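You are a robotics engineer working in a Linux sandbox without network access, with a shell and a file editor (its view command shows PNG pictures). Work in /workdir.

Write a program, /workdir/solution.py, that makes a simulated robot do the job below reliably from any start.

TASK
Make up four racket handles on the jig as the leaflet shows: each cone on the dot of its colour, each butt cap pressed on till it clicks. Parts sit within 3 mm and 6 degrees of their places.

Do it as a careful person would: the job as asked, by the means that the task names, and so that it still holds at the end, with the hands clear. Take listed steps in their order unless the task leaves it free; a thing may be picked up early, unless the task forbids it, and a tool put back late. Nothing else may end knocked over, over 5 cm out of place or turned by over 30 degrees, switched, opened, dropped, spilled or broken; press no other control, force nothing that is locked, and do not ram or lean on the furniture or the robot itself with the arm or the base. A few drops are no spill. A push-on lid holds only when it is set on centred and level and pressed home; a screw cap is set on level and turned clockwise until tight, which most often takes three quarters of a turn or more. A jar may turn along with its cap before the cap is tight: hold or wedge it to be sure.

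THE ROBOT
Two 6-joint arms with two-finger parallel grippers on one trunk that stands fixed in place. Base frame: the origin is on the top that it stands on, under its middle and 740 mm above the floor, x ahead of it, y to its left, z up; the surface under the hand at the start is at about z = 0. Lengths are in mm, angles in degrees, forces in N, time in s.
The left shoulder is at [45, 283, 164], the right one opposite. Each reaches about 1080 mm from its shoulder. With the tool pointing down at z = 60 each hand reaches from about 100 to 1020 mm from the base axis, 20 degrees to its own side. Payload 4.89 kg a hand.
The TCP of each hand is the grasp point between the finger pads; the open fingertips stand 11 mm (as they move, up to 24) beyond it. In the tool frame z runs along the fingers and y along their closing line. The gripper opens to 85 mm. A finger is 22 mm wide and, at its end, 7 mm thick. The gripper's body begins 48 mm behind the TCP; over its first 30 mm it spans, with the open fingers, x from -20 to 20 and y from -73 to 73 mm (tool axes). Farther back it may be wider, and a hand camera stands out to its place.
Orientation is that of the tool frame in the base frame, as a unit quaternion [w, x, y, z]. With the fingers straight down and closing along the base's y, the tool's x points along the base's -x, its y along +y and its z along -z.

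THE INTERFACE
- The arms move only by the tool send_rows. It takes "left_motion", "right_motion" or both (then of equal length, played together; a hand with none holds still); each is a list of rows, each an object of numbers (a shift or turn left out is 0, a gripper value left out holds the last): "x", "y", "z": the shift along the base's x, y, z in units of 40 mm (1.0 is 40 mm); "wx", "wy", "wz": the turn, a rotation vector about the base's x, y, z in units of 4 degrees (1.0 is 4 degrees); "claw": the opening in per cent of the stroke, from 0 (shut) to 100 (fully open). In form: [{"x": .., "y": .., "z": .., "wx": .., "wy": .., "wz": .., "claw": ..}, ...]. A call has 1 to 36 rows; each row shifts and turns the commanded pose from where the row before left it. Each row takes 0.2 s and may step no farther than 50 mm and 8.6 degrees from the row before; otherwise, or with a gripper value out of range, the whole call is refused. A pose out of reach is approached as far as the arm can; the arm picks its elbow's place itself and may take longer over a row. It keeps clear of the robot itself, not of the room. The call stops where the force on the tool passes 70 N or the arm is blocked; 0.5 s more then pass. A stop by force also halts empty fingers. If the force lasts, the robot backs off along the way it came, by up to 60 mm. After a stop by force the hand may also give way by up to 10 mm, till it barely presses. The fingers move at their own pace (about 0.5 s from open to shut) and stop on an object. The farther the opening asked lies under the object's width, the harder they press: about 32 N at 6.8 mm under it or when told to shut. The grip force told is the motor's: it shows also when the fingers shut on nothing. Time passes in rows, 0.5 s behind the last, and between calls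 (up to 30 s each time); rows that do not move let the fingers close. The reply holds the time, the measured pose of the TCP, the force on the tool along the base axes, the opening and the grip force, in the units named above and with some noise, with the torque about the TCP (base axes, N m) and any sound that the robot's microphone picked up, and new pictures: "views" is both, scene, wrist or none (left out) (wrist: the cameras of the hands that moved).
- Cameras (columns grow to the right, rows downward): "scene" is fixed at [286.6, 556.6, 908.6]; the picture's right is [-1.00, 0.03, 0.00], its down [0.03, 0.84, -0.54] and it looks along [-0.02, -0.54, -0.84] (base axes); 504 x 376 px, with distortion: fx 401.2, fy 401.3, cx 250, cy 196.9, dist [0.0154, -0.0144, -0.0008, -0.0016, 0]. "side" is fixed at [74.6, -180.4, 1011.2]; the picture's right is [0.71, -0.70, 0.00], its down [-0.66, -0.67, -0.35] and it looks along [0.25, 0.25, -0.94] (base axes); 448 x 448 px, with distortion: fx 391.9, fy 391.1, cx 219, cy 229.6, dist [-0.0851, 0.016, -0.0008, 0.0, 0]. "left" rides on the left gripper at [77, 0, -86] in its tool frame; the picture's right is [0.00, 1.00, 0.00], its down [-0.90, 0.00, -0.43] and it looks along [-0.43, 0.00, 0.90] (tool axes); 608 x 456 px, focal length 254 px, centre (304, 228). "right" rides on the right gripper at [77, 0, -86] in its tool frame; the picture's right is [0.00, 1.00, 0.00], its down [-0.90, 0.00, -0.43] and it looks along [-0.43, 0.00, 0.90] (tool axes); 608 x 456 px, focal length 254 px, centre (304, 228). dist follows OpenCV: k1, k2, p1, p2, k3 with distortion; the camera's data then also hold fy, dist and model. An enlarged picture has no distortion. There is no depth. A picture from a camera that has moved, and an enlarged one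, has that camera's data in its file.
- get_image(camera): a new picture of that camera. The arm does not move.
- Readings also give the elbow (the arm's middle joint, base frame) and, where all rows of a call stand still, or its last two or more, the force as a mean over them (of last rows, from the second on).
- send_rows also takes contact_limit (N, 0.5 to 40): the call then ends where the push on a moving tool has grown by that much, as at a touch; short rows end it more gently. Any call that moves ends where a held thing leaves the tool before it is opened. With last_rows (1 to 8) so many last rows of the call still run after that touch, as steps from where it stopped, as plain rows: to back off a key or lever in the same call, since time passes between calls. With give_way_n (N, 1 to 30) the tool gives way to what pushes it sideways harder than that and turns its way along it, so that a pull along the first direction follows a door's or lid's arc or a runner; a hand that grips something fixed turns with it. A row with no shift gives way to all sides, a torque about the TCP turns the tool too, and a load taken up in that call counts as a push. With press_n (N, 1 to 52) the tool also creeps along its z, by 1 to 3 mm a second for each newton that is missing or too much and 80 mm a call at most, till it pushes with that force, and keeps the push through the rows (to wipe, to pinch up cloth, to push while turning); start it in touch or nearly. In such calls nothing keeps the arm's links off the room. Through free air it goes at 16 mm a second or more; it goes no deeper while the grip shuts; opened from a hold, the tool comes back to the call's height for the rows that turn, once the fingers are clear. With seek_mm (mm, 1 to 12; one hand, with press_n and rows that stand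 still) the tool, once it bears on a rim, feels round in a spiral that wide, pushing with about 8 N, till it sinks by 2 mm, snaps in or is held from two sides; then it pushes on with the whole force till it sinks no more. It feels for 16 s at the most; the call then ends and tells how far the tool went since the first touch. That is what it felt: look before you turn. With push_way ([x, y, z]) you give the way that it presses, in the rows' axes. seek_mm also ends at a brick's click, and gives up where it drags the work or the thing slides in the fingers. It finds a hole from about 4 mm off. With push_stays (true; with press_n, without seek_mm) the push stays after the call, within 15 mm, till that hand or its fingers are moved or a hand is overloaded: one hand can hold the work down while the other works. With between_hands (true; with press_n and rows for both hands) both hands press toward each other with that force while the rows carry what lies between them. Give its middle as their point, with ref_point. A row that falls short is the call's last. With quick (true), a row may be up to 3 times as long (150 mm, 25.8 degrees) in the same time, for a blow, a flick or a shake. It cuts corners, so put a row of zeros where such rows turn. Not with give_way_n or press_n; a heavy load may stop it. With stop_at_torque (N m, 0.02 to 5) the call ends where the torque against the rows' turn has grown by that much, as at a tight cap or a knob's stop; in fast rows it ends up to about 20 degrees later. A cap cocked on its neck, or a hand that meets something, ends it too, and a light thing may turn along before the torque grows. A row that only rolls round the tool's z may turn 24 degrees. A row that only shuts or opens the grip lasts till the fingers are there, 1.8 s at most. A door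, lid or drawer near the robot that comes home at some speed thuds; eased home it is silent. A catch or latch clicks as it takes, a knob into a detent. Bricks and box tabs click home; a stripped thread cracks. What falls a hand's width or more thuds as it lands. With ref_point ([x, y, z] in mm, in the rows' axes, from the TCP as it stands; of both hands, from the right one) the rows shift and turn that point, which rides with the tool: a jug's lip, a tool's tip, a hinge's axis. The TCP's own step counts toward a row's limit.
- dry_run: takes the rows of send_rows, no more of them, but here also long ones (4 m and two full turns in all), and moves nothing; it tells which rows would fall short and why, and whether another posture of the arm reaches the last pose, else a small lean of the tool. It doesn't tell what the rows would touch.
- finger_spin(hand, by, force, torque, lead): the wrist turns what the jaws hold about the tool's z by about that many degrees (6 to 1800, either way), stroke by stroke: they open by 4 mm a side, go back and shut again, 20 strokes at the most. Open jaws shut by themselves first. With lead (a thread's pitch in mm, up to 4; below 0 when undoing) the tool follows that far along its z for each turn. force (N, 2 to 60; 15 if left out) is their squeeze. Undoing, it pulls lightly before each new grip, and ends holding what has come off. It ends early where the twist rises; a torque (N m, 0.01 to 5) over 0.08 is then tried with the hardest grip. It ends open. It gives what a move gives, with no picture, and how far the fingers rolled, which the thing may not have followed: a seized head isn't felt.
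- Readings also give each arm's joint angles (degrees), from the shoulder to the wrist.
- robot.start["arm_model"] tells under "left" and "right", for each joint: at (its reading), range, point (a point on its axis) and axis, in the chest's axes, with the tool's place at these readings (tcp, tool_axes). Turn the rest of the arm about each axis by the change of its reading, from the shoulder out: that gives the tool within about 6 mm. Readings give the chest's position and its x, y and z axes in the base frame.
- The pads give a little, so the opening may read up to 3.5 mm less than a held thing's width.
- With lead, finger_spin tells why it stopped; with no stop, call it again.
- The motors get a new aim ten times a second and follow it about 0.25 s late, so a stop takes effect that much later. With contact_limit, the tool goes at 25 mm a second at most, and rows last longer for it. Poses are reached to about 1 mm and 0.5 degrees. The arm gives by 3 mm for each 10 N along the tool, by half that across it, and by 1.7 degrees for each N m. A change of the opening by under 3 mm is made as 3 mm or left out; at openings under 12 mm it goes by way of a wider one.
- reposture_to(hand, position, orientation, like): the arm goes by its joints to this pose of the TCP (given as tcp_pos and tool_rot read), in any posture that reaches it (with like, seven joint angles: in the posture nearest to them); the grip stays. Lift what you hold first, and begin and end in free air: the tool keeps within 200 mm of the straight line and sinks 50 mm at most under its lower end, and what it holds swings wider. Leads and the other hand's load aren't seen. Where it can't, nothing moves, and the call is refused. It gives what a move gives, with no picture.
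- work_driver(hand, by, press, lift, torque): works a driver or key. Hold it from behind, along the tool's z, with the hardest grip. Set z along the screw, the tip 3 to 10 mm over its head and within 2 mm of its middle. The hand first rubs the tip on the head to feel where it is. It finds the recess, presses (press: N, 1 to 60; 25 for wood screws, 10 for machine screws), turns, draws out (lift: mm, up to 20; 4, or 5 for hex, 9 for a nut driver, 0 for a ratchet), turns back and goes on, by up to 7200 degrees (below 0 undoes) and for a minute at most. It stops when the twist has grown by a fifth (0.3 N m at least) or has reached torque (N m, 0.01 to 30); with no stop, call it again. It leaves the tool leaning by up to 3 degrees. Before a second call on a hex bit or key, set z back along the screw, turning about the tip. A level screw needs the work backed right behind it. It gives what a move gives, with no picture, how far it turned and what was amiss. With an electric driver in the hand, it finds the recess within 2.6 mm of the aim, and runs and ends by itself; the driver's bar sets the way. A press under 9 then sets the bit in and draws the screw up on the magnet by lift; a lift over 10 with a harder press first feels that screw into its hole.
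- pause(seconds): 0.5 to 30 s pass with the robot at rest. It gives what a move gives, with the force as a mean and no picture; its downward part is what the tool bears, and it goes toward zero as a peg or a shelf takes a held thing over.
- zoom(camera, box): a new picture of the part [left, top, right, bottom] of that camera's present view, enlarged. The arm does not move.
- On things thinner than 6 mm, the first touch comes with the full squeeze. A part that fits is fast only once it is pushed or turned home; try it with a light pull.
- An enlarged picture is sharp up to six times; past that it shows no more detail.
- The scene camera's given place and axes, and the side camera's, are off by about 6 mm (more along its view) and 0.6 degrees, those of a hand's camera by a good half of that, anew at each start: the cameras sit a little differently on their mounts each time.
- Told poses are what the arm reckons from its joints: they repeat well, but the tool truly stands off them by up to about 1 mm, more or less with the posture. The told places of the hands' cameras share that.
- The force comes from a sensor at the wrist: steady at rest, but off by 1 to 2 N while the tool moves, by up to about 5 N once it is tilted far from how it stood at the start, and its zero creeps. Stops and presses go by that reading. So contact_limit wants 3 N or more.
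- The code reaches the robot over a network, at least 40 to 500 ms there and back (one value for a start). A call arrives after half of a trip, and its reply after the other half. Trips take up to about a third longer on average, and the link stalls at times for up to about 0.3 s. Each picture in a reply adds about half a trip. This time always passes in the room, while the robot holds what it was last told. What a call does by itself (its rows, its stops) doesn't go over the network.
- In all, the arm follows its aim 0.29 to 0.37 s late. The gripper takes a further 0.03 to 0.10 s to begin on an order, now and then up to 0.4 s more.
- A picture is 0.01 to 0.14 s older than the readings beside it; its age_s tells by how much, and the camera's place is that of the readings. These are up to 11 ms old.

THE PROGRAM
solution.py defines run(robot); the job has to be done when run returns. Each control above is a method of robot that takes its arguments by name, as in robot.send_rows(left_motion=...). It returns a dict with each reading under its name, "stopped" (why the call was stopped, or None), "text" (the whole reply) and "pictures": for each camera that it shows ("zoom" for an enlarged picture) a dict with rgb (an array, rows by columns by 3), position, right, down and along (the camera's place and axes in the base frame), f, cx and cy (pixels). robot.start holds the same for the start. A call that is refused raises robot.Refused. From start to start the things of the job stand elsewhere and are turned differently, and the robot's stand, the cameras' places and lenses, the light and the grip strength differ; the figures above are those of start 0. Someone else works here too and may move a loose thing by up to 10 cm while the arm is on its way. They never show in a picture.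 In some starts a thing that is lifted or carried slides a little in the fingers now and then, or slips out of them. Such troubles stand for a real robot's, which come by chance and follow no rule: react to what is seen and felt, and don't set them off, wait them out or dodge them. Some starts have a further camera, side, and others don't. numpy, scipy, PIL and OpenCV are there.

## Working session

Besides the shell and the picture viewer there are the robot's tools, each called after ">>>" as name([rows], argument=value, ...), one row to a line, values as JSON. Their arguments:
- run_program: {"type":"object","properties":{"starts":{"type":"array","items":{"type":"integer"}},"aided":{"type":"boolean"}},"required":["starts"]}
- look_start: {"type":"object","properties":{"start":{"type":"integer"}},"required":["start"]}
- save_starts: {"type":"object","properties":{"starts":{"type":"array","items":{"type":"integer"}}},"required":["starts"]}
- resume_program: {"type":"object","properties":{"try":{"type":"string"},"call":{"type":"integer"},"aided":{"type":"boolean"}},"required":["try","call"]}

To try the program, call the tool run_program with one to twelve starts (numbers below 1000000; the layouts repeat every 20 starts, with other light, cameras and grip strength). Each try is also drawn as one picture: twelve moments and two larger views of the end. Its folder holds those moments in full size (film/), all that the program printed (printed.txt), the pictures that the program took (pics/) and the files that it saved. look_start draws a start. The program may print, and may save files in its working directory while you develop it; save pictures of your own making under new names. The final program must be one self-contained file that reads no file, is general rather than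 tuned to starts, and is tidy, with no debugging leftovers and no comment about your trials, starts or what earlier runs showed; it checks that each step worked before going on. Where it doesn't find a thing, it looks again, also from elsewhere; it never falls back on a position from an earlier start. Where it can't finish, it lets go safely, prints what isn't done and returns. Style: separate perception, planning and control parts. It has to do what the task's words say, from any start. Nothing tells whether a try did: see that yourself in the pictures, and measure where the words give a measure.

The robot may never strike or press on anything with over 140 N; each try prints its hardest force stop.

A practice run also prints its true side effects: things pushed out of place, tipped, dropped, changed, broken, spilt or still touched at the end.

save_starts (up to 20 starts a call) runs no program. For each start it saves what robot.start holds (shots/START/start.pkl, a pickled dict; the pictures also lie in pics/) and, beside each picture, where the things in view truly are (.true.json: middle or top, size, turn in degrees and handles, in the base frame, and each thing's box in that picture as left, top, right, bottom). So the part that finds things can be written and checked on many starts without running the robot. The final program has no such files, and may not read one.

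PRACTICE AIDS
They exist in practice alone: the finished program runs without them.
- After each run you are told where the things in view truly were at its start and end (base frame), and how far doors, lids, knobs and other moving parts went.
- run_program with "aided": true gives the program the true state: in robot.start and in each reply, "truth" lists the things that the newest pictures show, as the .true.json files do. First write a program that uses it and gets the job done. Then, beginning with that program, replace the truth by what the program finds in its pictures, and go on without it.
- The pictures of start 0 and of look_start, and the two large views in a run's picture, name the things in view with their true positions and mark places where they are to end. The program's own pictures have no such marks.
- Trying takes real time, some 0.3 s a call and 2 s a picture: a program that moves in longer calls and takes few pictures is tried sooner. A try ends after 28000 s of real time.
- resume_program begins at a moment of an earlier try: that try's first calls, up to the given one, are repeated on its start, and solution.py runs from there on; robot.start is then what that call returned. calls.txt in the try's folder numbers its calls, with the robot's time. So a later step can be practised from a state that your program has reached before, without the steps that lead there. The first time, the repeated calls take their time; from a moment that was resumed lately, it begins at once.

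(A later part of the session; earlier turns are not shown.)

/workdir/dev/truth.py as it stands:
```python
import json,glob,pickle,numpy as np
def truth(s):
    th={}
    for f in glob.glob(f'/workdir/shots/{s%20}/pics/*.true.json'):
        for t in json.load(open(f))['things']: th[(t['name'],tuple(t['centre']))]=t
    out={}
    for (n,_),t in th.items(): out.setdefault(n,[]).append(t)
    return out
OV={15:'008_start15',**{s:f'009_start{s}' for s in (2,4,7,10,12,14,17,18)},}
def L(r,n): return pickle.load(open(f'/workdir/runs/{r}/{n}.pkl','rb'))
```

```bash
cd /workdir && cat src/c_planning.py
```

```text
# ======================================================================================
# Planning: grasps, ways in and out of the work, and routes between them
# ======================================================================================

STANDOFF = 90.0        # the empty hand looks at a part from this far back
HOVER = 8.0            # a part is lined up this far over where it goes on
WORK_GAP = 3.0         # the least room that the hand needs at the work
TRAVEL_GAP = 22.0      # ... and the room that it keeps on its way
HEADROOM, SHELF_DEPTH = 645.0, 260.0   # the shelf over the back of the bench
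STEEPEST = 58          # degrees that the tool may lean
POSTURE_SCALE = np.array([500, 400, 400, 250, 250, 90])   # mm of travel for each radian


class Arm:
    """Kinematics of one arm with its elbow up.

    A posture is (bearing, rise of the upper arm, bend of the elbow, pitch, sway, roll) in radians.
    """

    def __init__(self, model, chest):
        base, shoulder, _, elbow, wrist, hub, flange = np.array(model["point"]) + chest
        across, last = np.array(model["axis"])[[1, 6]]
        centre = flange + (hub - flange) @ last * last
        self.shoulder = np.array([base[0], base[1], shoulder[2]])
        self.offset = (centre - base) @ across
        self.upper, self.fore = (length(np.cross(link, across))
                                 for link in (elbow - shoulder, wrist - elbow))
        self.wrist, self.hand = length(centre - hub), length(model["tcp"] + chest - centre)
        self.column = rod(self.shoulder * (1, 1, 0), self.shoulder, 68)

    @staticmethod
    def plane(bearing):
        cos, sin = np.cos(bearing), np.sin(bearing)
        return np.stack([cos, sin, 0 * cos], -1), np.stack([-sin, cos, 0 * cos], -1)

    def posture(self, poses):
        """The postures for tool poses, and which of them the arm can take with some to spare."""
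        x, z = poses[..., :3, 0], poses[..., :3, 2]
        centre = poses[..., :3, 3] - self.hand * z - self.shoulder
        radius = np.maximum(length(centre[..., :2]), abs(self.offset))
        bearing = np.arctan2(centre[..., 1], centre[..., 0]) - np.arcsin(self.offset / radius)
        ahead, across = self.plane(bearing)
        link = np.cross(z, across)
        link /= length(link)[..., None] + 1e-9
        wrist = centre - self.wrist * link
        out, up = np.sum(wrist * ahead, -1), wrist[..., 2]
        bend = np.arccos(np.clip((out ** 2 + up ** 2 - self.upper ** 2 - self.fore ** 2)
                                 / (2 * self.upper * self.fore), -1, 1))
        rise = np.arctan2(up, out) + np.arctan2(self.fore * np.sin(bend),
                                                self.upper + self.fore * np.cos(bend))
        pitch = np.arctan2(link[..., 2], np.sum(link * ahead, -1))
        sway = np.arcsin(np.clip(np.sum(z * across, -1), -1, 1))
        roll = np.arctan2(np.sum(x * np.cross(link, z), -1), -np.sum(x * link, -1))
        fine = ((radius > abs(self.offset) + 25) & (bend > np.radians(22)) & (bend < np.radians(156))
                & (np.abs(roll) < np.radians(166)))
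        return np.stack([bearing, rise, bend, pitch, sway, roll], -1), fine

    def chain(self, postures):
        """The tool poses of postures, and the arm's links as (start, end, radius)."""
        bearing, rise, bend, pitch, sway, roll = np.moveaxis(postures, -1, 0)
        ahead, across = self.plane(bearing)

        def raised(angle):
            return np.cos(angle)[..., None] * ahead + np.sin(angle)[..., None] * (0, 0, 1)

        inward = np.sign(self.offset) * across
        shoulder = self.shoulder + 0 * ahead
        elbow = shoulder + self.upper * raised(rise)
        wrist = elbow + self.fore * raised(rise - bend)
        link = raised(pitch)
        hub = wrist + self.offset * across
        centre = hub + self.wrist * link
        z = np.cos(sway)[..., None] * raised(pitch - np.pi / 2) + np.sin(sway)[..., None] * across
        x = np.sin(roll)[..., None] * np.cross(link, z) - np.cos(roll)[..., None] * link
        poses = np.zeros(bearing.shape + (4, 4))
        poses[..., :3, :] = np.stack([x, np.cross(z, x), z, centre + self.hand * z], -1)
        poses[..., 3, 3] = 1
        return poses, [(shoulder, shoulder + 158 * inward, 68),
                       (shoulder + 138 * inward, elbow + 138 * inward, 58),
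                       (elbow + 158 * inward, elbow + 7 * inward, 66),
                       (elbow + 7 * inward, wrist + 7 * inward, 48),
                       (wrist - 10 * inward, hub, 50),
                       (hub - 15 * link, centre, 50),
                       (centre - 15 * z, centre + (self.hand - 112) * z, 46)]

    def body(self, pose):
        """The arm as things, with its tool at a pose."""
        return [self.column] + [rod(*link) for link in self.chain(self.posture(pose)[0])[1]]


@lru_cache(maxsize=None)
def skin(shape):
    return np.vstack([piece.skin(6 if piece in shape.body else 14) for piece in shape.pieces])


@dataclass(eq=False)
class Grasp:
    held: np.ndarray     # the part's pose in the tool frame
    opening: int         # of the fingers as they come and go
    cost: float


@lru_cache(maxsize=None)
def grasps(shape):
    """Grasps across two flats, pitched about the closing line and more or less deep."""
    below_top, deepest = {CONE: (8, 8), HANDLE: (18, 16), CAP: (7.5, 2.5)}[shape]
    tip = fingertip(shape.width)
    pads = [(0, deepest, 0), (0, min(deepest, 4) - 1, 0.8)]
    pads += [(side * 6, depth, cost) for side in (-1, 1)
             for depth, cost in ((min(deepest, 6), 0.5), (1, 1.2))]
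    return [Grasp(shift(aside, 0, tip - depth) @ DOWN @ turn(y=pitch) @ shift(z=below_top - shape.top),
                  round(shape.width + spare), cost + spare_cost)
            for pitch, (aside, depth, cost), (spare, spare_cost)
            in product(range(-180, 180, 15), pads, ((15, 0), (10, 1.5)))]


def lean_cost(tools):
    degrees = lean(-tools[..., :3, 2])
    return np.where(degrees > STEEPEST, np.inf, 0.8 * (degrees / 15) ** 1.5)


@dataclass(eq=False)
class Target:
    """The poses that a part may have at the work, and the way of the full hand from there:

    straight up by `rise`, then along the tool's z by `back`.
    """
    poses: np.ndarray
    rise: float = 0.0
    back: float = 0.0


@dataclass(eq=False)
class Access:
    """A way to the work: the part's pose there, the tool's pose, and what it costs."""
    part: np.ndarray
    tool: np.ndarray
    posture: np.ndarray
    cost: float


@dataclass(eq=False)
class Plan:
    side: str
    part: Thing
    grasp: Grasp
    pick: Access
    cost: float


class Planner:
    def __init__(self, bench, arms, tool_pose):
        self.bench, self.arms, self.tool_pose = bench, arms, tool_pose
        self.parks = {side: shift(127, 188 * sign, 680) @ DOWN for side, sign in SIDES.items()}
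        self.parked = {side: arms[side].body(pose) + [Thing(gripper(85), pose)]
                       for side, pose in self.parks.items()}

    def present(self, side):
        return self.arms[side].posture(self.tool_pose(side))[0]

    def gaps(self, side, postures, opening, load=None, slack=0.0):
        """For each posture the room between the arm and each obstacle; the other arm is parked.

        The arm's links, though not its hand, are taken as thinner by the `slack`.
        """
        arm = self.arms[side]
        tools, links = arm.chain(postures)
        carried = skin(gripper(opening))
        if load is not None:
            carried = np.vstack([carried, carry(load.pose, skin(load.shape)[::2])])
        hand = carry(tools, carried)
        balls, radii = [], []
        for start, end, radius in links:
            for share in np.linspace(0, 1, int(length(end - start).max() / 35) + 2):
                balls.append(start + share * (end - start))
                radii.append(radius - slack)
        points = np.concatenate([hand, np.stack(balls, 1)], 1)
        radii = np.concatenate([np.zeros(len(carried)), radii])
        x, y, z = np.moveaxis(points, -1, 0)
        (_, right), (wall, left) = self.bench.low, self.bench.high
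        room = (z, wall - x, left - y, y - right, np.maximum(wall - SHELF_DEPTH - x, HEADROOM - z))
        columns = [(gap - radii).min(1) for gap in room] + [arm.column.distance(hand).min(1)]
        low = points.min(0) - radii[:, None] - TRAVEL_GAP
        high = points.max(0) + radii[:, None] + TRAVEL_GAP
        others = [thing for name in SIDES if name != side for thing in self.parked[name]]
        for thing in self.bench.things() + others:
            for piece in thing.shape.pieces:
                corners = carry(thing.pose, piece.corners)
                near = ((high > corners.min(0)) & (low < corners.max(0))).all(1)
                local = (points[:, near] - thing.pose[:3, 3]) @ thing.pose[:3, :3]
                columns.append((piece.distance(local) - radii[near]).min(1, initial=TRAVEL_GAP))
        return np.minimum(np.stack(columns, 1), TRAVEL_GAP)

    def accesses(self, side, target, held, opening):
        """The ways to have the tool at a target; the empty hand comes or goes along the tool's z."""
        tools = target.poses @ inverse(held)
        costs = lean_cost(tools)
        parts, tools, costs = (array[np.isfinite(costs)] for array in (target.poses, tools, costs))
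        steps = [(up, 0) for up in np.linspace(0, target.rise, 5)] + [(target.rise, target.back)]
        steps += [(0, STANDOFF * share) for share in (0.15, 0.35, 0.65, 1)]
        tracks = np.stack([shift(z=up) @ tools @ shift(z=-off) for up, off in steps], 1)
        postures, fine = self.arms[side].posture(tracks)
        found = []
        for i in np.flatnonzero(fine.all(1)):
            gaps = self.gaps(side, postures[i], opening).min(0)
            if gaps.min() >= WORK_GAP:
                bends = np.degrees(postures[i, :, 2])
                strain = max(45 - bends.min(), 0) / 15 + max(bends.max() - 148, 0) / 8
                crowding = 3 * np.sum(np.maximum(1 - gaps / 16, 0) ** 2)
                found.append(Access(parts[i], tools[i], postures[i, 0], costs[i] + strain + crowding))
        return found

    @staticmethod
    def travel_cost(start, end):
        return length((end - start) * POSTURE_SCALE) / 700

    def by_effort(self, side, accesses):
        """Accesses in the order of their cost with the way there."""
        here = self.present(side)
        return sorted(accesses, key=lambda access: access.cost + self.travel_cost(here, access.posture))

    def lift(self, part):
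        """How far a part has to rise to be free of pegs, pins and the parts beside it."""
        lowest = carry(part.pose, part.shape.corners)[:, 2].min()
        on_jig = self.bench.ground(part.centre) == JIG_TOP
        return max((PIN_TOP + 25 if on_jig else 68 if part.shape is HANDLE else 85) - lowest, 30)

    def plans(self, parts, target, sides):
        """Yields the ways, cheapest first, to take one of the parts so that it can go to a target.

        `sides` gives the hands that may do it, each with what it costs to use it.
        """
        waiting = []
        for part, grasp in product(parts, grasps(parts[0].shape)):
            to_tool = inverse(grasp.held)
            least = lean_cost(part.variants() @ to_tool).min() + lean_cost(target.poses @ to_tool).min()
            if np.isfinite(least):
                waiting += [(least + grasp.cost + cost, side, part, grasp) for side, cost in sides.items()]
        ready, places = [], {}
        for least, side, part, grasp in sorted(waiting, key=lambda entry: entry[0]):
            while ready and ready[0].cost < least + 3.5:
                yield ready.pop(0)
            picks = self.accesses(side, Target(part.variants(), self.lift(part)), grasp.held, grasp.opening)
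            if picks and (side, grasp) not in places:
                places[side, grasp] = self.accesses(side, target, grasp.held, grasp.opening)
            for pick in picks if places.get((side, grasp)) else []:
                onward = min(place.cost + self.travel_cost(pick.posture, place.posture) / 2
                             for place in places[side, grasp])
                there = self.travel_cost(self.present(side), pick.posture)
                ready.append(Plan(side, part, grasp, pick,
                                  sides[side] + grasp.cost + there + pick.cost + onward))
            ready.sort(key=lambda plan: plan.cost)
        yield from ready

    @staticmethod
    def seating(seat):
        """The target for a part that goes on the jig; from its end the camera sees where it goes."""
        rise = MOUTH[seat.shape] - SEAT[seat.shape] + HOVER
        return Target(seat.variants(), rise, 55 if seat.shape is CAP else 20)

    def resting(self, part, tilt, near):
        """A target on the free top, within both arms' reach, to put a part down at a tilt."""
        spots = grid((180, -360), (self.bench.high[0] - 150, 360), 30).reshape(-1, 3)
        room = np.min([thing.distance(spots + (0, 0, 10)) for thing in self.bench.things()], axis=0)
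        reach = np.min([length((spots - arm.shoulder)[:, :2]) for arm in self.arms.values()], axis=0)
        needed = 45 + part.shape.top / 2 * (tilt > 0)
        costs = length(spots - near) + 20 * np.maximum(needed - room, 0) + 3 * np.maximum(340 - reach, 0)
        spot = shift(*spots[costs.argmin()])
        return Target(np.concatenate([replace(part, pose=spot @ pose).variants()
                                      for pose in attitudes(part.shape, tilt)[::3]]), 60)

    def viewpoints(self, side, point, distance):
        """The ways to have the open hand point at something from a distance."""
        target = Target(np.array([shift(*point) @ turn(z=angle) for angle in range(0, 360, 30)]))
        return [access for pitch in (0, -20, 20)
                for access in self.accesses(side, target, shift(z=distance) @ DOWN @ turn(y=pitch), 85)]

    def presses(self, side, cap):
        """The ways to have the shut fingers' lowest edge just over the middle of a cap."""
        return [access for pitch in (0, -15, 15, -30, 30) for access in self.accesses(
            side, Target(cap.variants()),
            shift(-11 * np.sign(pitch), 0, fingertip(0)) @ DOWN @ turn(y=pitch) @ shift(z=-CAP.top - HOVER), 0)]

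    @staticmethod
    def between(start, end, step):
        count = int(length((end - start) * POSTURE_SCALE) / step) + 2
        return np.linspace(start, end, count)

    def route(self, side, goal, opening, load=None):
        """The legs, each a run of tool poses, that take a hand to a goal clear of everything."""
        arm = self.arms[side]
        ends = np.array([self.present(side), arm.posture(goal)[0]])
        random = np.random.default_rng(0)
        detours = arm.chain(ends[0] + random.random((90, 1)) * (ends[1] - ends[0]))[0]
        detours[:, :3, 3] += random.uniform((-130, -130, -20), (130, 130, 170), (90, 3))
        above = [shift(z=up) @ pose for pose in arm.chain(ends)[0] for up in (30, 70, 120, 180)]
        postures, fine = arm.posture(np.concatenate([above, detours]))
        for slack in (0, TRAVEL_GAP - WORK_GAP):
            path = self.shortest_path(np.vstack([ends, postures[fine]]),
                                      partial(self.gaps, side, opening=opening, load=load, slack=slack))
            if path is not None:
                return [arm.chain(self.between(start, end, 4))[0] for start, end in zip(path, path[1:])]
        return None

    def shortest_path(self, nodes, gaps_of):
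        """Postures that lead from the first node to the second and nowhere get closer to a thing."""
        gaps = gaps_of(nodes)
        free = (gaps >= np.minimum(gaps[0], gaps[1]) - 1).all(1)
        nodes, gaps = nodes[free], gaps[free]
        costs = length((nodes[:, None] - nodes) * POSTURE_SCALE) + 40
        clear = set()
        for _ in range(400):
            before = dijkstra(costs, indices=0, return_predecessors=True)[1]
            if before[1] < 0:
                break
            path = [1]
            while path[0] != 0:
                path.insert(0, before[path[0]])
            legs = list(zip(path, path[1:]))
            for a, b in (leg for leg in legs if leg not in clear):
                passing = gaps_of(self.between(nodes[a], nodes[b], 12))
                if (passing < np.minimum(gaps[a], gaps[b]) - 2).any():
                    costs[a, b] = costs[b, a] = 0
                    break
                clear.add((a, b))
            else:
                return nodes[path]
        return None
```

```bash
cd /workdir && cat src/d_control.py src/e_job.py
```

```text
# ======================================================================================
# Control: the robot's calls, the hands' moves and the taking of pictures
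# ======================================================================================

MOST_ROWS = 36
ARM_GIVE = 0.3         # mm for each N along the tool
STILL = {"x": 0}
TILES = [(left, 74, left + 288, 290) for left in (24, 160, 296)]


class Link:
    """Passes calls to the robot, keeps its latest readings and counts the clicks that it hears."""

    def __init__(self, robot):
        self.robot, self.readings, self.clicks = robot, robot.start, 0

    def call(self, control, **arguments):
        try:
            reply = getattr(self.robot, control)(**arguments)
        except self.robot.Refused as refusal:
            raise Trouble(f"{control} was refused: {refusal}") from refusal
        if "left_tcp_pos" in reply:
            self.readings = reply
        heard = [line for line in reply["text"].splitlines() if line.startswith("heard")]
        self.clicks += any("snap" in line or "click" in line for line in heard)
        return reply


def row(move, rotation=(0, 0, 0)):
    values = np.concatenate([np.divide(move, 40), np.divide(rotation, 4)])
    return dict(zip(("x", "y", "z", "wx", "wy", "wz"), values.tolist()))


class Hand:
    def __init__(self, link, side):
        self.link, self.side = link, side
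        self.load = None     # the held part, in the tool frame
        self.opening = 85    # to which the fingers open

    @property
    def pose(self):
        pose = shift(*self.link.readings[f"{self.side}_tcp_pos"])
        pose[:3, :3] = Rotation.from_quat(np.roll(self.link.readings[f"{self.side}_tool_rot"], -1)).as_matrix()
        return pose

    @property
    def width(self):
        return max(round(self.link.readings[f"{self.side}_width"]), 0)

    @property
    def held(self):
        """The held part in the base frame."""
        return replace(self.load, pose=self.pose @ self.load.pose)

    def holds(self, shape):
        return abs(self.width - shape.width) < 4

    def near(self, pose, distance, degrees):
        move, rotation = difference(self.pose, pose)
        return length(move) < distance and length(rotation) < degrees

    def send(self, rows, **options):
        """Plays rows, and tells why they were stopped, if they were."""
        for first in range(0, len(rows), MOST_ROWS):
            motion = {f"{self.side}_motion": rows[first:first + MOST_ROWS]}
            stopped = self.link.call("send_rows", **motion, **options)["stopped"]
            if self.load and not self.holds(self.load.shape):
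                lost, self.load = self.load, None
                raise Trouble(f"the {lost.label} has slipped out of the fingers")
            if stopped:
                return stopped
        return None

    def rows(self, poses):
        return [row(*difference(start, end)) for start, end in zip([self.pose, *poses], poses)]

    def line(self, goal, step):
        """Poses, a step apart, on the straight way to a goal."""
        start = self.pose
        move, rotation = difference(start, goal)
        count = int(max(length(move) / step, length(rotation) / min(step, 7))) + 1
        return [shift(*start[:3, 3] + share * move) @ turn(*share * rotation) @ shift(*-start[:3, 3]) @ start
                for share in np.linspace(0, 1, count + 1)[1:]]

    def thin(self, poses, step, degrees):
        """As few of a fine run of poses as keep each step within bounds."""
        kept = [self.pose]
        for pose, following in zip(poses, poses[1:]):
            move, rotation = difference(kept[-1], following)
            if length(move) > step or length(rotation) > degrees:
                kept.append(pose)
        return kept[1:] + [poses[-1]]

    def reaches(self, poses):
        """Whether the robot agrees that it can follow a fine run of poses."""
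        rows = self.rows(self.thin(poses, 90, 25))[:MOST_ROWS]
        return "every row is in reach" in self.link.call("dry_run", **{f"{self.side}_motion": rows})["text"]

    def follow(self, poses):
        """Goes through free air along a run of poses."""
        stopped = self.send(self.rows(self.thin(poses, 40, 7)) + [STILL] * 2)
        if stopped or not self.near(poses[-1], 6, 4):
            raise Trouble(f"the {self.side} arm did not get there: {stopped or 'it fell short'}")

    def glide(self, goal):
        self.follow(self.line(goal, 4))

    def aim(self, goal, point):
        """Goes to a pose and trims it till a point of the tool frame is as it would be there."""
        self.glide(goal)
        for _ in range(4):
            error = (carry(goal, point) - carry(self.pose, point))[0] * (1, 1, 0)
            if np.abs(error).max() < 0.6:
                break
            self.send([row(np.round(error))] + [STILL] * 2)

    def touch(self, move, step, limit):
        """Shifts the tool till it meets a force, and tells whether it did."""
        count = int(np.ceil(length(move) / step))
        return bool(count and self.send([row(np.divide(move, count))] * count + [STILL], contact_limit=limit))

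    def feel(self, move, step=5.0, limit=7.0):
        """Shifts the tool till something stops it twice at the same place; tells whether it did."""
        way, start, left = np.divide(move, length(move) + 1e-9), self.pose[:3, 3], length(move)
        while left > 0.5 and self.touch(way * left, step, limit):
            before, left = left, length(move) - (self.pose[:3, 3] - start) @ way
            if before - left < 1.5:
                return True
        return False

    def push(self, force, **options):
        """Presses straight down with a force, and eases off again by as much as the arm gave."""
        self.send([STILL] * 6, press_n=force, push_way=[0, 0, -1], **options)
        self.send([row((0, 0, ARM_GIVE * force)), STILL])

    def spread(self, opening):
        """Sets the empty fingers, or lets go of what they hold."""
        self.load, self.opening = None, opening
        if abs(self.width - opening) > 2:
            self.send([{"claw": opening / 0.85}, STILL])

    def shut(self):
        self.send([{"claw": 0}, STILL, STILL])


class Eyes:
    """Takes pictures with the hand cameras and masks the robot in them."""

    def __init__(self, link, hands, arms):
        self.link, self.hands, self.arms = link, hands, arms
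        self.cameras = {side: Camera() for side in SIDES}

    def look(self, side):
        picture = self.link.call("get_image", camera=side)["pictures"][side]
        masks = []
        for name, hand in self.hands.items():
            masks += self.arms[name].body(hand.pose)[:5] + [Thing(gripper(hand.width), hand.pose)]
        return View(picture, self.cameras[side], masks)

    def enlarge(self, side, whole, box):
        picture = self.link.call("zoom", camera=side, box=[int(edge) for edge in box])["pictures"]["zoom"]
        return View(picture, self.cameras[side], whole.masks, whole)

    def close_up(self, side, whole, points, margin):
        """An enlarged picture of some points and so many mm round them."""
        pixels = whole.project(points)
        span = np.ptp(pixels, axis=0) + 2 * margin * whole.scale(points.mean(0))
        size = np.clip(np.ceil(max(span / (4, 3))), 26, whole.size[0] // 4) * np.array([4, 3])
        corner = np.clip(np.round((pixels.min(0) + pixels.max(0) - size) / 2), 0, whole.size - size)
        return self.enlarge(side, whole, [*corner, *corner + size])

    def overview(self, side):
        """A whole picture and enlarged tiles of it."""
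        whole = self.look(side)
        return whole, [self.enlarge(side, whole, box) for box in TILES]


# ======================================================================================
# The job
# ======================================================================================

TRIES = 4
PRESS_FORCES = (18, 34, 52)


class Job:
    """One hand works at a time; the other waits at its park, high over the back of the bench."""

    def __init__(self, robot):
        start = robot.start
        arms = {side: Arm(start["arm_model"][side], np.array(start["chest position"])) for side in SIDES}
        self.link, self.bench = Link(robot), Bench()
        self.hands = {side: Hand(self.link, side) for side in SIDES}
        self.eyes = Eyes(self.link, self.hands, arms)
        self.planner = Planner(self.bench, arms, lambda side: self.hands[side].pose)
        self.hand = None   # the one that is away from its park

    # Getting about

    def stow(self):
        """Draws both hands back at their height, and raises them to their parks."""
        for side, sign in SIDES.items():
            hand = self.hands[side]
            hand.glide(shift(280, 220 * sign, max(hand.pose[2, 3], 300)) @ DOWN)
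            hand.glide(shift(250, 220 * sign, 600) @ DOWN)
            hand.glide(self.planner.parks[side])

    def park(self):
        if self.hand:
            if not self.travel(self.hand.side, self.planner.parks[self.hand.side]):
                raise Trouble(f"the {self.hand.side} hand finds no way back")
            self.hand.spread(85)
            self.hand = None

    def travel(self, side, goal, opening=None, beyond=()):
        """Takes a hand to a goal if there is a way there, and on through the poses `beyond`."""
        hand = self.hands[side]
        opening = hand.opening if opening is None else opening
        legs = self.planner.route(side, goal, hand.width if hand.load else opening, hand.load)
        if legs is None:
            return False
        if self.hand is not hand:
            self.park()
        if not hand.reaches([pose for leg in legs for pose in leg] + list(beyond)):
            return False
        self.hand = hand
        if not hand.load:
            hand.spread(opening)
        for leg in legs:
            hand.follow(leg)
        return True

    def visit(self, side, accesses, opening=None, rise=0.0, back=0.0):
        """Goes to the first access that can be reached, or stops so far above and behind it."""
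        for access in accesses[:8]:
            if self.travel(side, shift(z=rise) @ access.tool @ shift(z=-back), opening, [access.tool]):
                return access
        return None

    def side_costs(self):
        return {side: 1.5 * (self.hand not in (None, hand)) for side, hand in self.hands.items()}

    def withdraw(self):
        """Opens the hand and draws it back from the work."""
        self.hand.spread(self.hand.opening)
        if self.hand.feel(-STANDOFF * self.hand.pose[:3, 2], limit=10):
            raise Trouble(f"the {self.hand.side} hand is caught")

    # Looking

    def take_stock(self):
        """Surveys the bench from the parks and, if something is missing, from elsewhere too."""
        self.park()
        overviews = [self.eyes.overview(side) for side in SIDES]
        wholes = [whole for whole, _ in overviews]
        tiles = [tile for _, some in overviews for tile in some]
        if not self.bench.seated:
            measure_room(wholes, self.bench)
        if not survey(tiles, self.bench):
            for side, sign in SIDES.items():
                places = self.planner.viewpoints(side, (300, 270 * sign, 0), 420)
                if self.visit(side, self.planner.by_effort(side, places), 85):
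                    tiles += [self.eyes.look(side)]
            self.park()
            survey(tiles, self.bench)
        if self.bench.jig is None:
            raise Trouble("the jig is not in sight")

    def calibrate(self, side):
        views = []
        for distance, roll in ((380, 0), (190, -135), (190, -45), (190, 45), (190, 135)):
            places = self.planner.viewpoints(side, self.bench.jig.centre, distance)
            places.sort(key=lambda place: place.cost + abs(np.degrees(place.posture[5]) - roll) / 25)
            if self.visit(side, places, 85):
                views.append(self.eyes.look(side))
        if len(views) < 3:
            raise Trouble(f"the {side} hand cannot look at the jig from enough sides")
        calibrate(self.eyes.cameras[side], views, self.bench.jig)

    def prepare(self):
        if self.bench.jig is None:
            self.take_stock()
        for side, camera in self.eyes.cameras.items():
            if not camera.calibrated:
                self.calibrate(side)

    def look_closely(self, thing, margin):
        """Updates what is round a thing, and gives an enlarged picture of it."""
        whole = self.eyes.look(self.hand.side)
        refresh(whole, self.bench, thing.centre)
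        return self.eyes.close_up(self.hand.side, whole, carry(thing.pose, thing.shape.corners), margin)

    def confirm(self, shape, station):
        """Whether a part is seen on its seat, from where the hand is or from another side."""
        side = self.hand.side
        for attempt in range(3):
            if attempt:
                places = self.planner.viewpoints(side, self.bench.seat(shape, station).centre, 190)
                places = [place for place in places if not self.hand.near(place.tool, 999, 70)]
                self.visit(side, self.planner.by_effort(side, places), 85)
            view = self.look_closely(self.bench.seat(shape, station), 15)
            seat = self.bench.seat(shape, station)
            seen = find_seated(view, seat, self.bench.assembly_without(station))
            if seen.score > 0.4 and length(seen.centre - seat.centre) < 3:
                return seen
        return None

    # Handling

    def approach(self, parts, target):
        """Goes to look at one of the parts from where it can be taken for a target."""
        failures = Counter()
        for plan in self.planner.plans(parts, target, self.side_costs()):
            if failures[plan.side, plan.part] < 3:
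                if self.visit(plan.side, [plan.pick], plan.grasp.opening, back=STANDOFF):
                    return plan
                failures[plan.side, plan.part] += 1
        return None

    def inspect(self, part):
        """Has a close look at a part, with whichever hand can; tells whether one could."""
        for side in sorted(SIDES, key=self.side_costs().get):
            if self.visit(side, self.planner.by_effort(side, self.planner.viewpoints(side, part.centre, 190)), 85):
                examine(self.look_closely(part, 15), part, self.bench)
                return True
        return False

    def take(self, parts, target):
        """Picks up one of the parts for a target, and tells whether any of them can go there."""
        plan = self.approach(parts, target)
        if plan is None and self.inspect(parts[0]):
            plan = self.approach(parts, target)
        for _ in range(TRIES):
            if plan is None:
                return False
            hand, looked_from = self.hand, self.hand.pose
            examine(self.look_closely(plan.part, 15), plan.part, self.bench)
            plan = self.approach([plan.part], target)
            if plan and self.hand is hand and hand.near(looked_from, 25, 30):
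                self.grip(plan)
                return True
        raise Trouble(f"no steady look at the {parts[0].label}")

    def grip(self, plan):
        hand, part = self.hand, plan.part
        hand.aim(plan.pick.tool @ shift(z=-STANDOFF), np.array([0, 0, STANDOFF]))
        try:
            hand.feel(plan.pick.tool[:3, 3] - hand.pose[:3, 3])
            if not hand.near(plan.pick.tool, 3.5, 3):
                raise Trouble(f"something is in the way of the fingers at the {part.label}")
            hand.shut()
            if not hand.holds(part.shape):
                raise Trouble(f"the fingers have missed the {part.label}")
            hand.load = replace(part, pose=plan.grasp.held)
            if hand.feel((0, 0, self.planner.lift(part)), limit=12):
                raise Trouble(f"the {part.label} does not come free")
        except Trouble:
            self.withdraw()
            raise
        self.bench.loose.remove(part)

    def carry_to(self, target):
        """Takes the held part to the end of a target's way, and gives the access that it is for."""
        hand = self.hand
        places = self.planner.accesses(hand.side, target, hand.load.pose, hand.opening)
        return self.visit(hand.side, self.planner.by_effort(hand.side, places), None, target.rise, target.back)

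    def put_down(self, targets):
        """Sets the held part on the top at the first of some targets that can be reached."""
        hand = self.hand
        for target in targets:
            if self.carry_to(target):
                hand.feel((0, 0, 25 - target.rise))
                hand.feel((0, 0, -30), step=1.5, limit=5)
                self.withdraw()
                return
        raise Trouble(f"there is no place to put the {hand.load.label} down")

    def line_up(self, station):
        """Brings the held part just over its seat, by what the camera shows of both."""
        hand, bench, shape = self.hand, self.bench, self.hand.load.shape
        for _ in range(TRIES):
            target = self.planner.seating(bench.seat(shape, station))
            if not self.carry_to(target):
                raise Trouble(f"there is no way to the seat of the {hand.load.label}")
            whole = self.eyes.look(hand.side)
            if not track(whole, bench.jig, bench.assembly() + bench.loose + [hand.held], flat):
                raise Trouble("the jig is not where it was")
            seat = bench.seat(shape, station)
            shown = [hand.held, seat] if shape is CAP else [hand.held]
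            corners = np.vstack([carry(thing.pose, shape.corners) for thing in shown])
            view = self.eyes.close_up(hand.side, whole, corners, 12)
            hand.load = find_held(view, hand.load, hand.pose)
            if shape is CAP:
                handle = find_seated(view, bench.seat(HANDLE, station), [hand.held])
                if handle.score < 0.4:
                    continue
                top = handle.pose @ shift(z=HANDLE.top)
                seat.pose = shift(*top[:2, 3], SEAT[CAP]) @ turn(z=heading(top))
            goal = shift(z=target.rise) @ nearest_variant(seat, hand.held.pose).pose @ inverse(hand.load.pose)
            if hand.near(goal @ shift(z=-target.back), 12, 8):
                hand.aim(goal, hand.load.pose[:3, 3])
                return
        raise Trouble(f"the {hand.load.label} cannot be lined up")

    def lower(self, seek):
        """Slides the lined-up part down, and tells whether it came to rest on its seat."""
        hand, shape = self.hand, self.hand.load.shape

        def down_to(height, step, limit):
            return hand.feel((0, 0, min(height - hand.held.pose[2, 3], 0)), step, limit)

        if down_to(MOUTH[shape] - 6, 1, 8):
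            if not seek:
                return False
            hand.push(10, seek_mm=5)
        if down_to(SEAT[shape] + 4, 5, 14):
            return False
        for _ in range(3):
            if not hand.touch((0, 0, SEAT[shape] - 7 - hand.held.pose[2, 3]), 1, 8):
                break
            if hand.held.pose[2, 3] < SEAT[shape] + 2.5:
                return True
        return False

    def put_on(self, station):
        """Puts the held part on a station, lets go of it and checks that it is there."""
        hand, part = self.hand, self.hand.load
        for attempt in range(TRIES):
            self.line_up(station)
            hover, clicks = hand.pose[2, 3], self.link.clicks
            try:
                if self.lower(seek=attempt > 0):
                    break
                hand.feel((0, 0, hover - hand.pose[2, 3]), limit=20)
            except Trouble:
                if hand.load:
                    raise
                break
        else:
            raise Trouble(f"the {part.label} does not go on")
        self.withdraw()
        if not self.confirm(part.shape, station):
            raise Trouble(f"the {part.label} is not on its seat")
        self.bench.seated.add((part.shape, station))
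        if part.shape is CAP and self.link.clicks > clicks:
            self.bench.clicked.add(station)

    def rests(self, part):
        return (self.planner.resting(part, tilt, self.bench.jig.centre * (1, 1, 0))
                for tilt in REST_TILTS[part.shape])

    def mount(self, shape, station):
        """Fetches the part for a station, by way of the bench top if one grasp will not do."""
        for _ in range(3):
            seat = self.bench.seat(shape, station)
            parts = [part for part in self.bench.loose if part.label == seat.label]
            if not parts:
                raise Trouble(f"no loose {seat.label} is in sight")
            if self.take(parts, self.planner.seating(seat)):
                self.put_on(station)
                return
            target = next((target for target in self.rests(parts[0]) if self.take(parts, target)), None)
            if target is None:
                break
            self.put_down([target])
            self.take_stock()
        raise Trouble(f"the {seat.label} cannot be reached")

    def press(self, station):
        """Presses a cap with the shut fingertips, harder each time, till it clicks."""
        cap = self.bench.seat(CAP, station)
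        costs = self.side_costs()
        ways = {side: self.planner.by_effort(side, self.planner.presses(side, cap)) for side in SIDES}
        sides = sorted((side for side in SIDES if ways[side]), key=lambda side: costs[side] + ways[side][0].cost)
        access = next(filter(None, (self.visit(side, ways[side], 0, back=STANDOFF) for side in sides)), None)
        seen = access and self.confirm(CAP, station)
        if not seen:
            raise Trouble("the cap cannot be reached for pressing")
        hand, clicks = self.hand, self.link.clicks
        access = replace(access, tool=shift(*(seen.centre - cap.centre) * (1, 1, 0)) @ access.tool)
        if not self.visit(hand.side, [access], 0):
            raise Trouble("the cap cannot be reached for pressing")
        if hand.touch((0, 0, -HOVER - 5), 1, 5):
            for force in PRESS_FORCES:
                if self.link.clicks == clicks:
                    hand.push(force)
        if self.link.clicks > clicks:
            self.bench.clicked.add(station)
        hand.glide(access.tool)
        hand.glide(access.tool @ shift(z=-STANDOFF))
        if station not in self.bench.clicked:
            raise Trouble("the cap has not clicked")

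    # The whole

    def recover(self):
        if self.hand and self.hand.load:
            self.put_down(self.rests(self.hand.load))
        self.take_stock()

    def work_through(self, steps):
        """Does the steps, coming back to those that went wrong a few times."""
        failures = dict.fromkeys(steps, 0)
        stale = False
        while failures:
            step = min(failures, key=failures.get)
            try:
                if stale:
                    self.recover()
                stale = False
                step()
                del failures[step]
            except Trouble as trouble:
                print(f"Trouble: {trouble}")
                stale = True
                failures[step] += 1
                if failures[step] == TRIES:
                    del failures[step]

    def finish_station(self, shape, station):
        if (shape, station) not in self.bench.seated:
            self.mount(shape, station)
        if shape is CAP and station not in self.bench.clicked:
            self.press(station)

    def work(self):
        self.stow()
        self.work_through([self.prepare])
        if self.bench.dots is None:
            return
        stations = range(len(STATIONS))
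        for shape in PARTS:
            self.work_through([self.recover])
            self.work_through([partial(self.finish_station, shape, station) for station in stations])
            stations = [station for station in stations if (shape, station) in self.bench.seated]

    def leave(self):
        """Leaves the hands empty and clear of the work."""
        if self.hand and self.hand.load:
            self.put_down(self.rests(self.hand.load))
        self.park()

    def undone(self):
        missing = [f"station {station + 1} has no {shape.name}" for shape in PARTS
                   for station in range(len(STATIONS)) if (shape, station) not in self.bench.seated]
        return missing + [f"the cap of station {station + 1} has not clicked"
                          for shape, station in self.bench.seated
                          if shape is CAP and station not in self.bench.clicked]


def run(robot):
    job = Job(robot)
    for stage in (job.work, job.leave):
        try:
            stage()
        except Trouble as trouble:
            print(f"Trouble: {trouble}")
    undone = job.undone()
    print("Not done: " + "; ".join(undone) if undone else "All four handles are made up.")
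```

```bash
cd /workdir && cat dev/tail.py dev/lib.py; ls dev runs; cat dev/p5.py
```

```text
# ---- development only ----
import pickle as _pk, time as _tm, traceback as _tb
np.set_printoptions(precision=1, suppress=True, linewidth=200)
_S = dict(n=0, truth=[], t0=_tm.time(), rec=[], save=True, rgb=None)
_NAMES = {'cone': 'handle cone', 'handle': 'wooden handle', 'butt cap': 'butt cap', 'jig': 'handle jig'}
def _log(*a):
    with open('log.txt', 'a') as f: print(f"[{_S['n']:3d} {_tm.time() - _S['t0']:4.0f}s]", *a, file=f)
def _err(th, pose=None):
    c = [k for k in _S['truth'] if k['name'] == _NAMES.get(th.shape.name, th.shape.name)]
    if pose is not None: th = replace(th, pose=pose)
    if not c: return ''
    k = min(c, key=lambda k: length(th.centre[:2] - k['centre'][:2]) + abs(th.centre[2] - k['centre'][2]) * .3)
    return f" ERR {th.centre - k['centre']} yaw {(heading(th.pose) - k['yaw'] + 22.5) % 45 - 22.5:.1f} tilt {k['tilt']}"
def _d(th, pose=None):
    t = th if pose is None else replace(th, pose=pose)
    return f"{th.label} {t.centre} h{heading(t.pose):.1f} t{t.tilt:.1f} s{th.score:.2f}" + _err(t)
def _draw(view, things, name):
    if not _S['save']: return
    im = np.ascontiguousarray(view.rgb[..., ::-1]).copy()
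    for t in things:
        pl = inverse(view.eye) @ t.pose
        for u in view.pixels(carry(pl, outline(view, t.shape, pl, 60)[0])) - .5:
            if np.abs(u).max() < 1e4: cv2.circle(im, tuple((u * 16).round().astype(int)), 14, (255, 0, 255), -1, cv2.LINE_AA, 4)
    cv2.imwrite(f"o{_S['n']:03d}_{name}.jpg", im)
_vi = View.__init__
def _vinit(self, picture, *a, **k):
    _vi(self, picture, *a, **k); self.rgb = picture['rgb']; self.n = _S['n']; self.whole = a[2] if len(a) > 2 else None
def _plain(x):
    if isinstance(x, View): return ('View', x.n, x.whole and x.whole.n, x.camera.mount, x.camera.balance, _plain(x.masks))
    if isinstance(x, Thing): return ('Thing', x.shape.name, x.pose, x.colour, x.score, id(x), [(p.corners, p.cylinder) for p in x.shape.pieces] if x.shape.name in ('rod', 'gripper', 'heap') else None)
    if isinstance(x, Bench): return ('Bench', {k: _plain(v) for k, v in vars(x).items() if k != 'seated'}, [(s.name, k) for s, k in x.seated])
    if isinstance(x, list): return [_plain(y) for y in x]
    if isinstance(x, Camera): return ('Camera',)
    if callable(x): return ('fn', x.__name__)
    return x
def _case(name, a):
    if _S['save']:
        with open('cases.pkl', 'ab') as f: _pk.dump((name, _S['n'], _plain(list(a)), _S['truth']), f)
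View.__init__ = _vinit
_call = Link.call
def _c(self, control, **a):
    r = _call(self, control, **a); _S['n'] += 1
    if r.get('truth'): _S['truth'] = r['truth']['things'] if isinstance(r['truth'], dict) else r['truth']
    if _S['save']:
        rr = dict(r); rr['pictures'] = {k: {**p, 'rgb': cv2.imencode('.png', p['rgb'])[1]} for k, p in (r.get('pictures') or {}).items()}
        with open('rec.pkl', 'ab') as f: _pk.dump((control, a, rr), f)
    heard = [l for l in r['text'].splitlines() if not l.startswith(('time', 'left', 'right', 'chest', 'stopped', 'truth'))]
    if control == 'send_rows':
        h = 'left' if 'left_motion' in a else 'right'; o = {k: v for k, v in a.items() if 'motion' not in k}
        if r['stopped'] or heard or 'press_n' in o:
            _log('    ', h, o, r[h + '_tcp_pos'], 'F', r[h + '_ft_force'], 'w', r[h + '_width'], (r['stopped'] or '')[:70], [x[:150] for x in heard])
    if control == 'dry_run' and 'every row is in reach' not in r['text']: _log('  DRY', r['text'][:400])
    return r
Link.call = _c
def _wrap(name, after):
    f = globals()[name]
    def g(*a, **k):
        _case(name, a)
        try: r = f(*a, **k)
        except Trouble as e:
            _log('  ', name, 'TROUBLE', e)
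            if isinstance(a[0], View): _draw(a[0], [], name + '_bad')
            raise
        after(r, *a, **k); return r
    globals()[name] = g
def _a_survey(r, views, b):
    _log('survey', r, b.low, b.high, b.dots, [(c.shape.name, c.pose[:2, 3]) for c in b.clutter])
    for t in [b.jig] + b.boards + b.loose if b.jig else []: _log('     ', _d(t))
    if b.jig: _draw(views[1], [b.jig] + b.boards + b.loose, 'survey')
_wrap('survey', _a_survey)
_wrap('measure_room', lambda *a: None)
_wrap('calibrate', lambda r, c, v, j: _log('calibrate', len(v), np.round(c.mount[:3, 3], 2).tolist(), np.round(difference(np.eye(4), c.mount)[1], 2).tolist()))
_wrap('examine', lambda r, v, p, b: (_log('  examine', _d(p)), _draw(v, [p], 'examine')))
_wrap('find_held', lambda r, v, l, t: (_log('  held', _d(r, t @ r.pose), 'moved', *difference(l.pose @ shift(z=l.shape.top), r.pose @ shift(z=l.shape.top))), _draw(v, [replace(r, pose=t @ r.pose)], 'held')))
_wrap('find_seated', lambda r, v, s, o: (_log('  seated', _d(r), 'off', r.centre - s.centre), _draw(v, [r], 'seated')))
_tr = track
def track(view, thing, *a):
    _case('track', (view, thing) + a); c = thing.centre; r = _tr(view, thing, *a)
    if not r or length(thing.centre - c) > 4 or thing.shape is JIG and length(thing.centre - c) > .7: _log('    track', r, _d(thing), 'moved', thing.centre - c)
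    return r
def _wm(cls, name, before=None, after=None):
    f = getattr(cls, name)
    def g(self, *a, **k):
        if before: before(self, *a, **k)
        r = f(self, *a, **k)
        if after: after(self, r, *a, **k)
        return r
    setattr(cls, name, g)
_wm(Job, 'finish_station', lambda j, s, k: _log('==', s.name, k))
_wm(Job, 'approach', None, lambda j, p, *a: _log('  plan', p and f'{p.side} c{p.cost:.1f} g{p.grasp.cost} open{p.grasp.opening} lean{lean(-p.pick.tool[:3, 2]):.0f} pick{p.pick.cost:.1f} {p.pick.tool[:3, 3]}'))
_wm(Job, 'lower', lambda j, seek: _log('  lower from', j.hand.held.pose[:3, 3], f't{j.hand.held.tilt:.1f}'), lambda j, r, seek: _log('  lower', r, j.hand.held.pose[:3, 3], 'F', j.link.readings[j.hand.side + '_ft_force']))
_wm(Planner, 'route', None, lambda p, r, side, g, *a: r is None and _log('  NOROUTE', side, g[:3, 3]))
_pr = print
def print(*a, **k):
    if 'file' not in k: _log('PRINT', *a)
    _pr(*a, **k)
_run = run
def run(robot):
    if _S['save']:
        with open('rec.pkl', 'wb') as f: _pk.dump(('start', {}, {k: v for k, v in robot.start.items() if k != 'pictures'}), f)
    try: _run(robot)
    except Exception:
        _log(_tb.format_exc()); raise
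import sys,glob,pickle,time
sys.path.insert(0,'/workdir/dev')
from truth import *
exec(compile(''.join(open(f).read() for f in sorted(glob.glob('/workdir/src/*.py'))),'/workdir/src_all.py','exec'))
open('/workdir/src_all.py','w').write(''.join(open(f).read() for f in sorted(glob.glob('/workdir/src/*.py'))))
np.set_printoptions(precision=2,suppress=True,linewidth=170)
def toolpose(r,h):
    q=r[h+'_tool_rot']; T=shift(*r[h+'_tcp_pos']); T[:3,:3]=Rotation.from_quat([q[1],q[2],q[3],q[0]]).as_matrix(); return T
def draw(rgb,view,things,area=None,k=1):
    im=cv2.resize(np.ascontiguousarray(rgb[...,::-1]),None,fx=k,fy=k,interpolation=cv2.INTER_CUBIC)
    if area is not None:
        m=cv2.resize(area,None,fx=k,fy=k)<.5; im[m]=im[m]*.6+(70,0,40)
    for t in things:
        pl=inverse(view.eye)@t.pose; p,n=outline(view,t.shape,pl,70)
        for u in view.pixels(carry(pl,p))*k-.5:
            if np.abs(u).max()<1e4: cv2.circle(im,tuple((u*16).round().astype(int)),12,(255,0,255),-1,cv2.LINE_AA,4)
        u=view.project(t.centre)*k
        if np.abs(u).max()<1e4: cv2.putText(im,f'{t.score:.2f}',tuple(u.astype(int)),0,.4,(255,255,0),1)
    return im
_recs={}
def rec(run):
    if run not in _recs:
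        out=[]
        with open(glob.glob(f'/workdir/runs/{run}*/rec.pkl')[0],'rb') as f:
            while True:
                try: out.append(pickle.load(f))
                except EOFError: break
        _recs.clear(); _recs[run]=out
    return _recs[run]
def P(run,n):
    p=dict(next(iter(rec(run)[n][2]['pictures'].values()))); p['rgb']=cv2.imdecode(p['rgb'],1); return p
_SH={s.name:s for s in (CONE,HANDLE,CAP,JIG,DOTS,TRAY,RACK,LEAFLET,POST)}
def cases(run,name=None,n=None):
    with open(glob.glob(f'/workdir/runs/{run}*/cases.pkl')[0],'rb') as f:
        while True:
            try: c=pickle.load(f)
            except EOFError: return
            if name in (None,c[0]) and n in (None,c[1]):
                ids={}
                def un(x):
                    if isinstance(x,list): return [un(y) for y in x]
                    if not isinstance(x,tuple) or not isinstance(x[0],str): return x
                    if x[0]=='View':
                        cam=ids.setdefault(x[4].tobytes(),Camera()); cam.mount,cam.balance=x[3],x[4]; m=un(x[5])
                        p=P(run,x[1]); v=View(p,cam,m,x[2] and View(P(run,x[2]),cam,m)); v.rgb=p['rgb']; v.n=x[1]; return v
                    if x[0]=='Thing':
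                        if x[5] not in ids: ids[x[5]]=Thing(Shape(x[1],[Piece(*p) for p in x[6]]) if x[6] else _SH[x[1]],x[2],x[3],x[4])
                        return ids[x[5]]
                    if x[0]=='Bench':
                        b=Bench(); vars(b).update({k:un(v) for k,v in x[1].items()}); b.seated={(_SH[s],k) for s,k in x[2]}; return b
                    return x
                yield c[0],c[1],un(c[2]),c[3]
dev:
base.py
cal0_left.npy
cal0_right.npy
geo1.py
geo2.py
geo3.py
geo4.py
geo5.py
kin.py
lib.py
p1.py
p2.py
p3.py
p4.py
p5.py
p6.py
q1.py
q2.py
stat1.py
tail.py
truth.py

runs:
002_start1
003_start0
004_start0
005_start0
006_start0
007_start15
008_start15
009_start10
009_start12
009_start14
009_start17
009_start18
009_start2
009_start4
009_start7
010_start0
011_start0
012_start0
013_start22
013_start24
013_start32
013_start34
from p3 import *
def sim(b):
    poses={}
    pl=Planner(b,arms,lambda s:poses[s]); poses.update(pl.parks); act=None
    def go(side,goal,op,load=None):
        nonlocal act
        t0=time.time()
        if act not in (None,side):
            r=pl.route(act,pl.parks[act],40); poses[act]=pl.parks[act]
            if r is None: print('   NO PARK ROUTE')
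        r=pl.route(side,goal,op,load); act=side; poses[side]=goal
        return 'NOROUTE' if r is None else f'{len(r)}legs/{sum(len(l) for l in r)*4}/{time.time()-t0:.1f}s'
    for side in SIDES:
        out=[]
        for distance,roll in ((380, 0), (190, -135), (190, -45), (190, 45), (190, 135)):
            places=pl.viewpoints(side,b.jig.centre,distance); places.sort(key=lambda place: place.cost + abs(np.degrees(place.posture[5]) - roll) / 25)
            out.append(f'{np.degrees(places[0].posture[5]):.0f}/{lean(-places[0].tool[:3,2]):.0f} '+go(side,places[0].tool,85) if places else 'none')
        print('  cal',side,out)
    for shape in PARTS:
        for k in range(4):
            seat=b.seat(shape,k); parts=[p for p in b.loose if p.label==seat.label]; tg=pl.seating(seat); t0=time.time()
            plan=next(pl.plans(parts,tg,{s:1.5*(act not in (None,s)) for s in SIDES}),None); dt=time.time()-t0
            if plan is None: print('  ',seat.label,k,'NO PLAN',round(dt,1)); continue
            g=plan.grasp; r1=go(plan.side,plan.pick.tool@shift(z=-STANDOFF),g.opening)
            poses[plan.side]=shift(z=pl.lift(plan.part))@plan.pick.tool; b.loose.remove(plan.part)
            a=pl.by_effort(plan.side,pl.accesses(plan.side,tg,g.held,g.opening))[0]
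            r2=go(plan.side,shift(z=tg.rise)@a.tool@shift(z=-tg.back),round(shape.width),replace(plan.part,pose=g.held))
            poses[plan.side]=a.tool@shift(z=-STANDOFF); b.seated.add((shape,k)); x=''
            if shape is CAP: x=[(s,round(min(p.cost for p in pl.presses(s,seat)),1) if pl.presses(s,seat) else None) for s in SIDES]
            print(f'   {seat.label:12s}{k} {plan.side:5s} c{plan.cost:.1f} g{g.cost} lean {lean(-plan.pick.tool[:3,2]):.0f}/{lean(-a.tool[:3,2]):.0f} pc{plan.pick.cost:.1f}/{a.cost:.1f} {dt:.1f}s',r1,r2,x)
for s in [int(a) for a in sys.argv[1:]] or OV:
    sim(do(s)[0])
```

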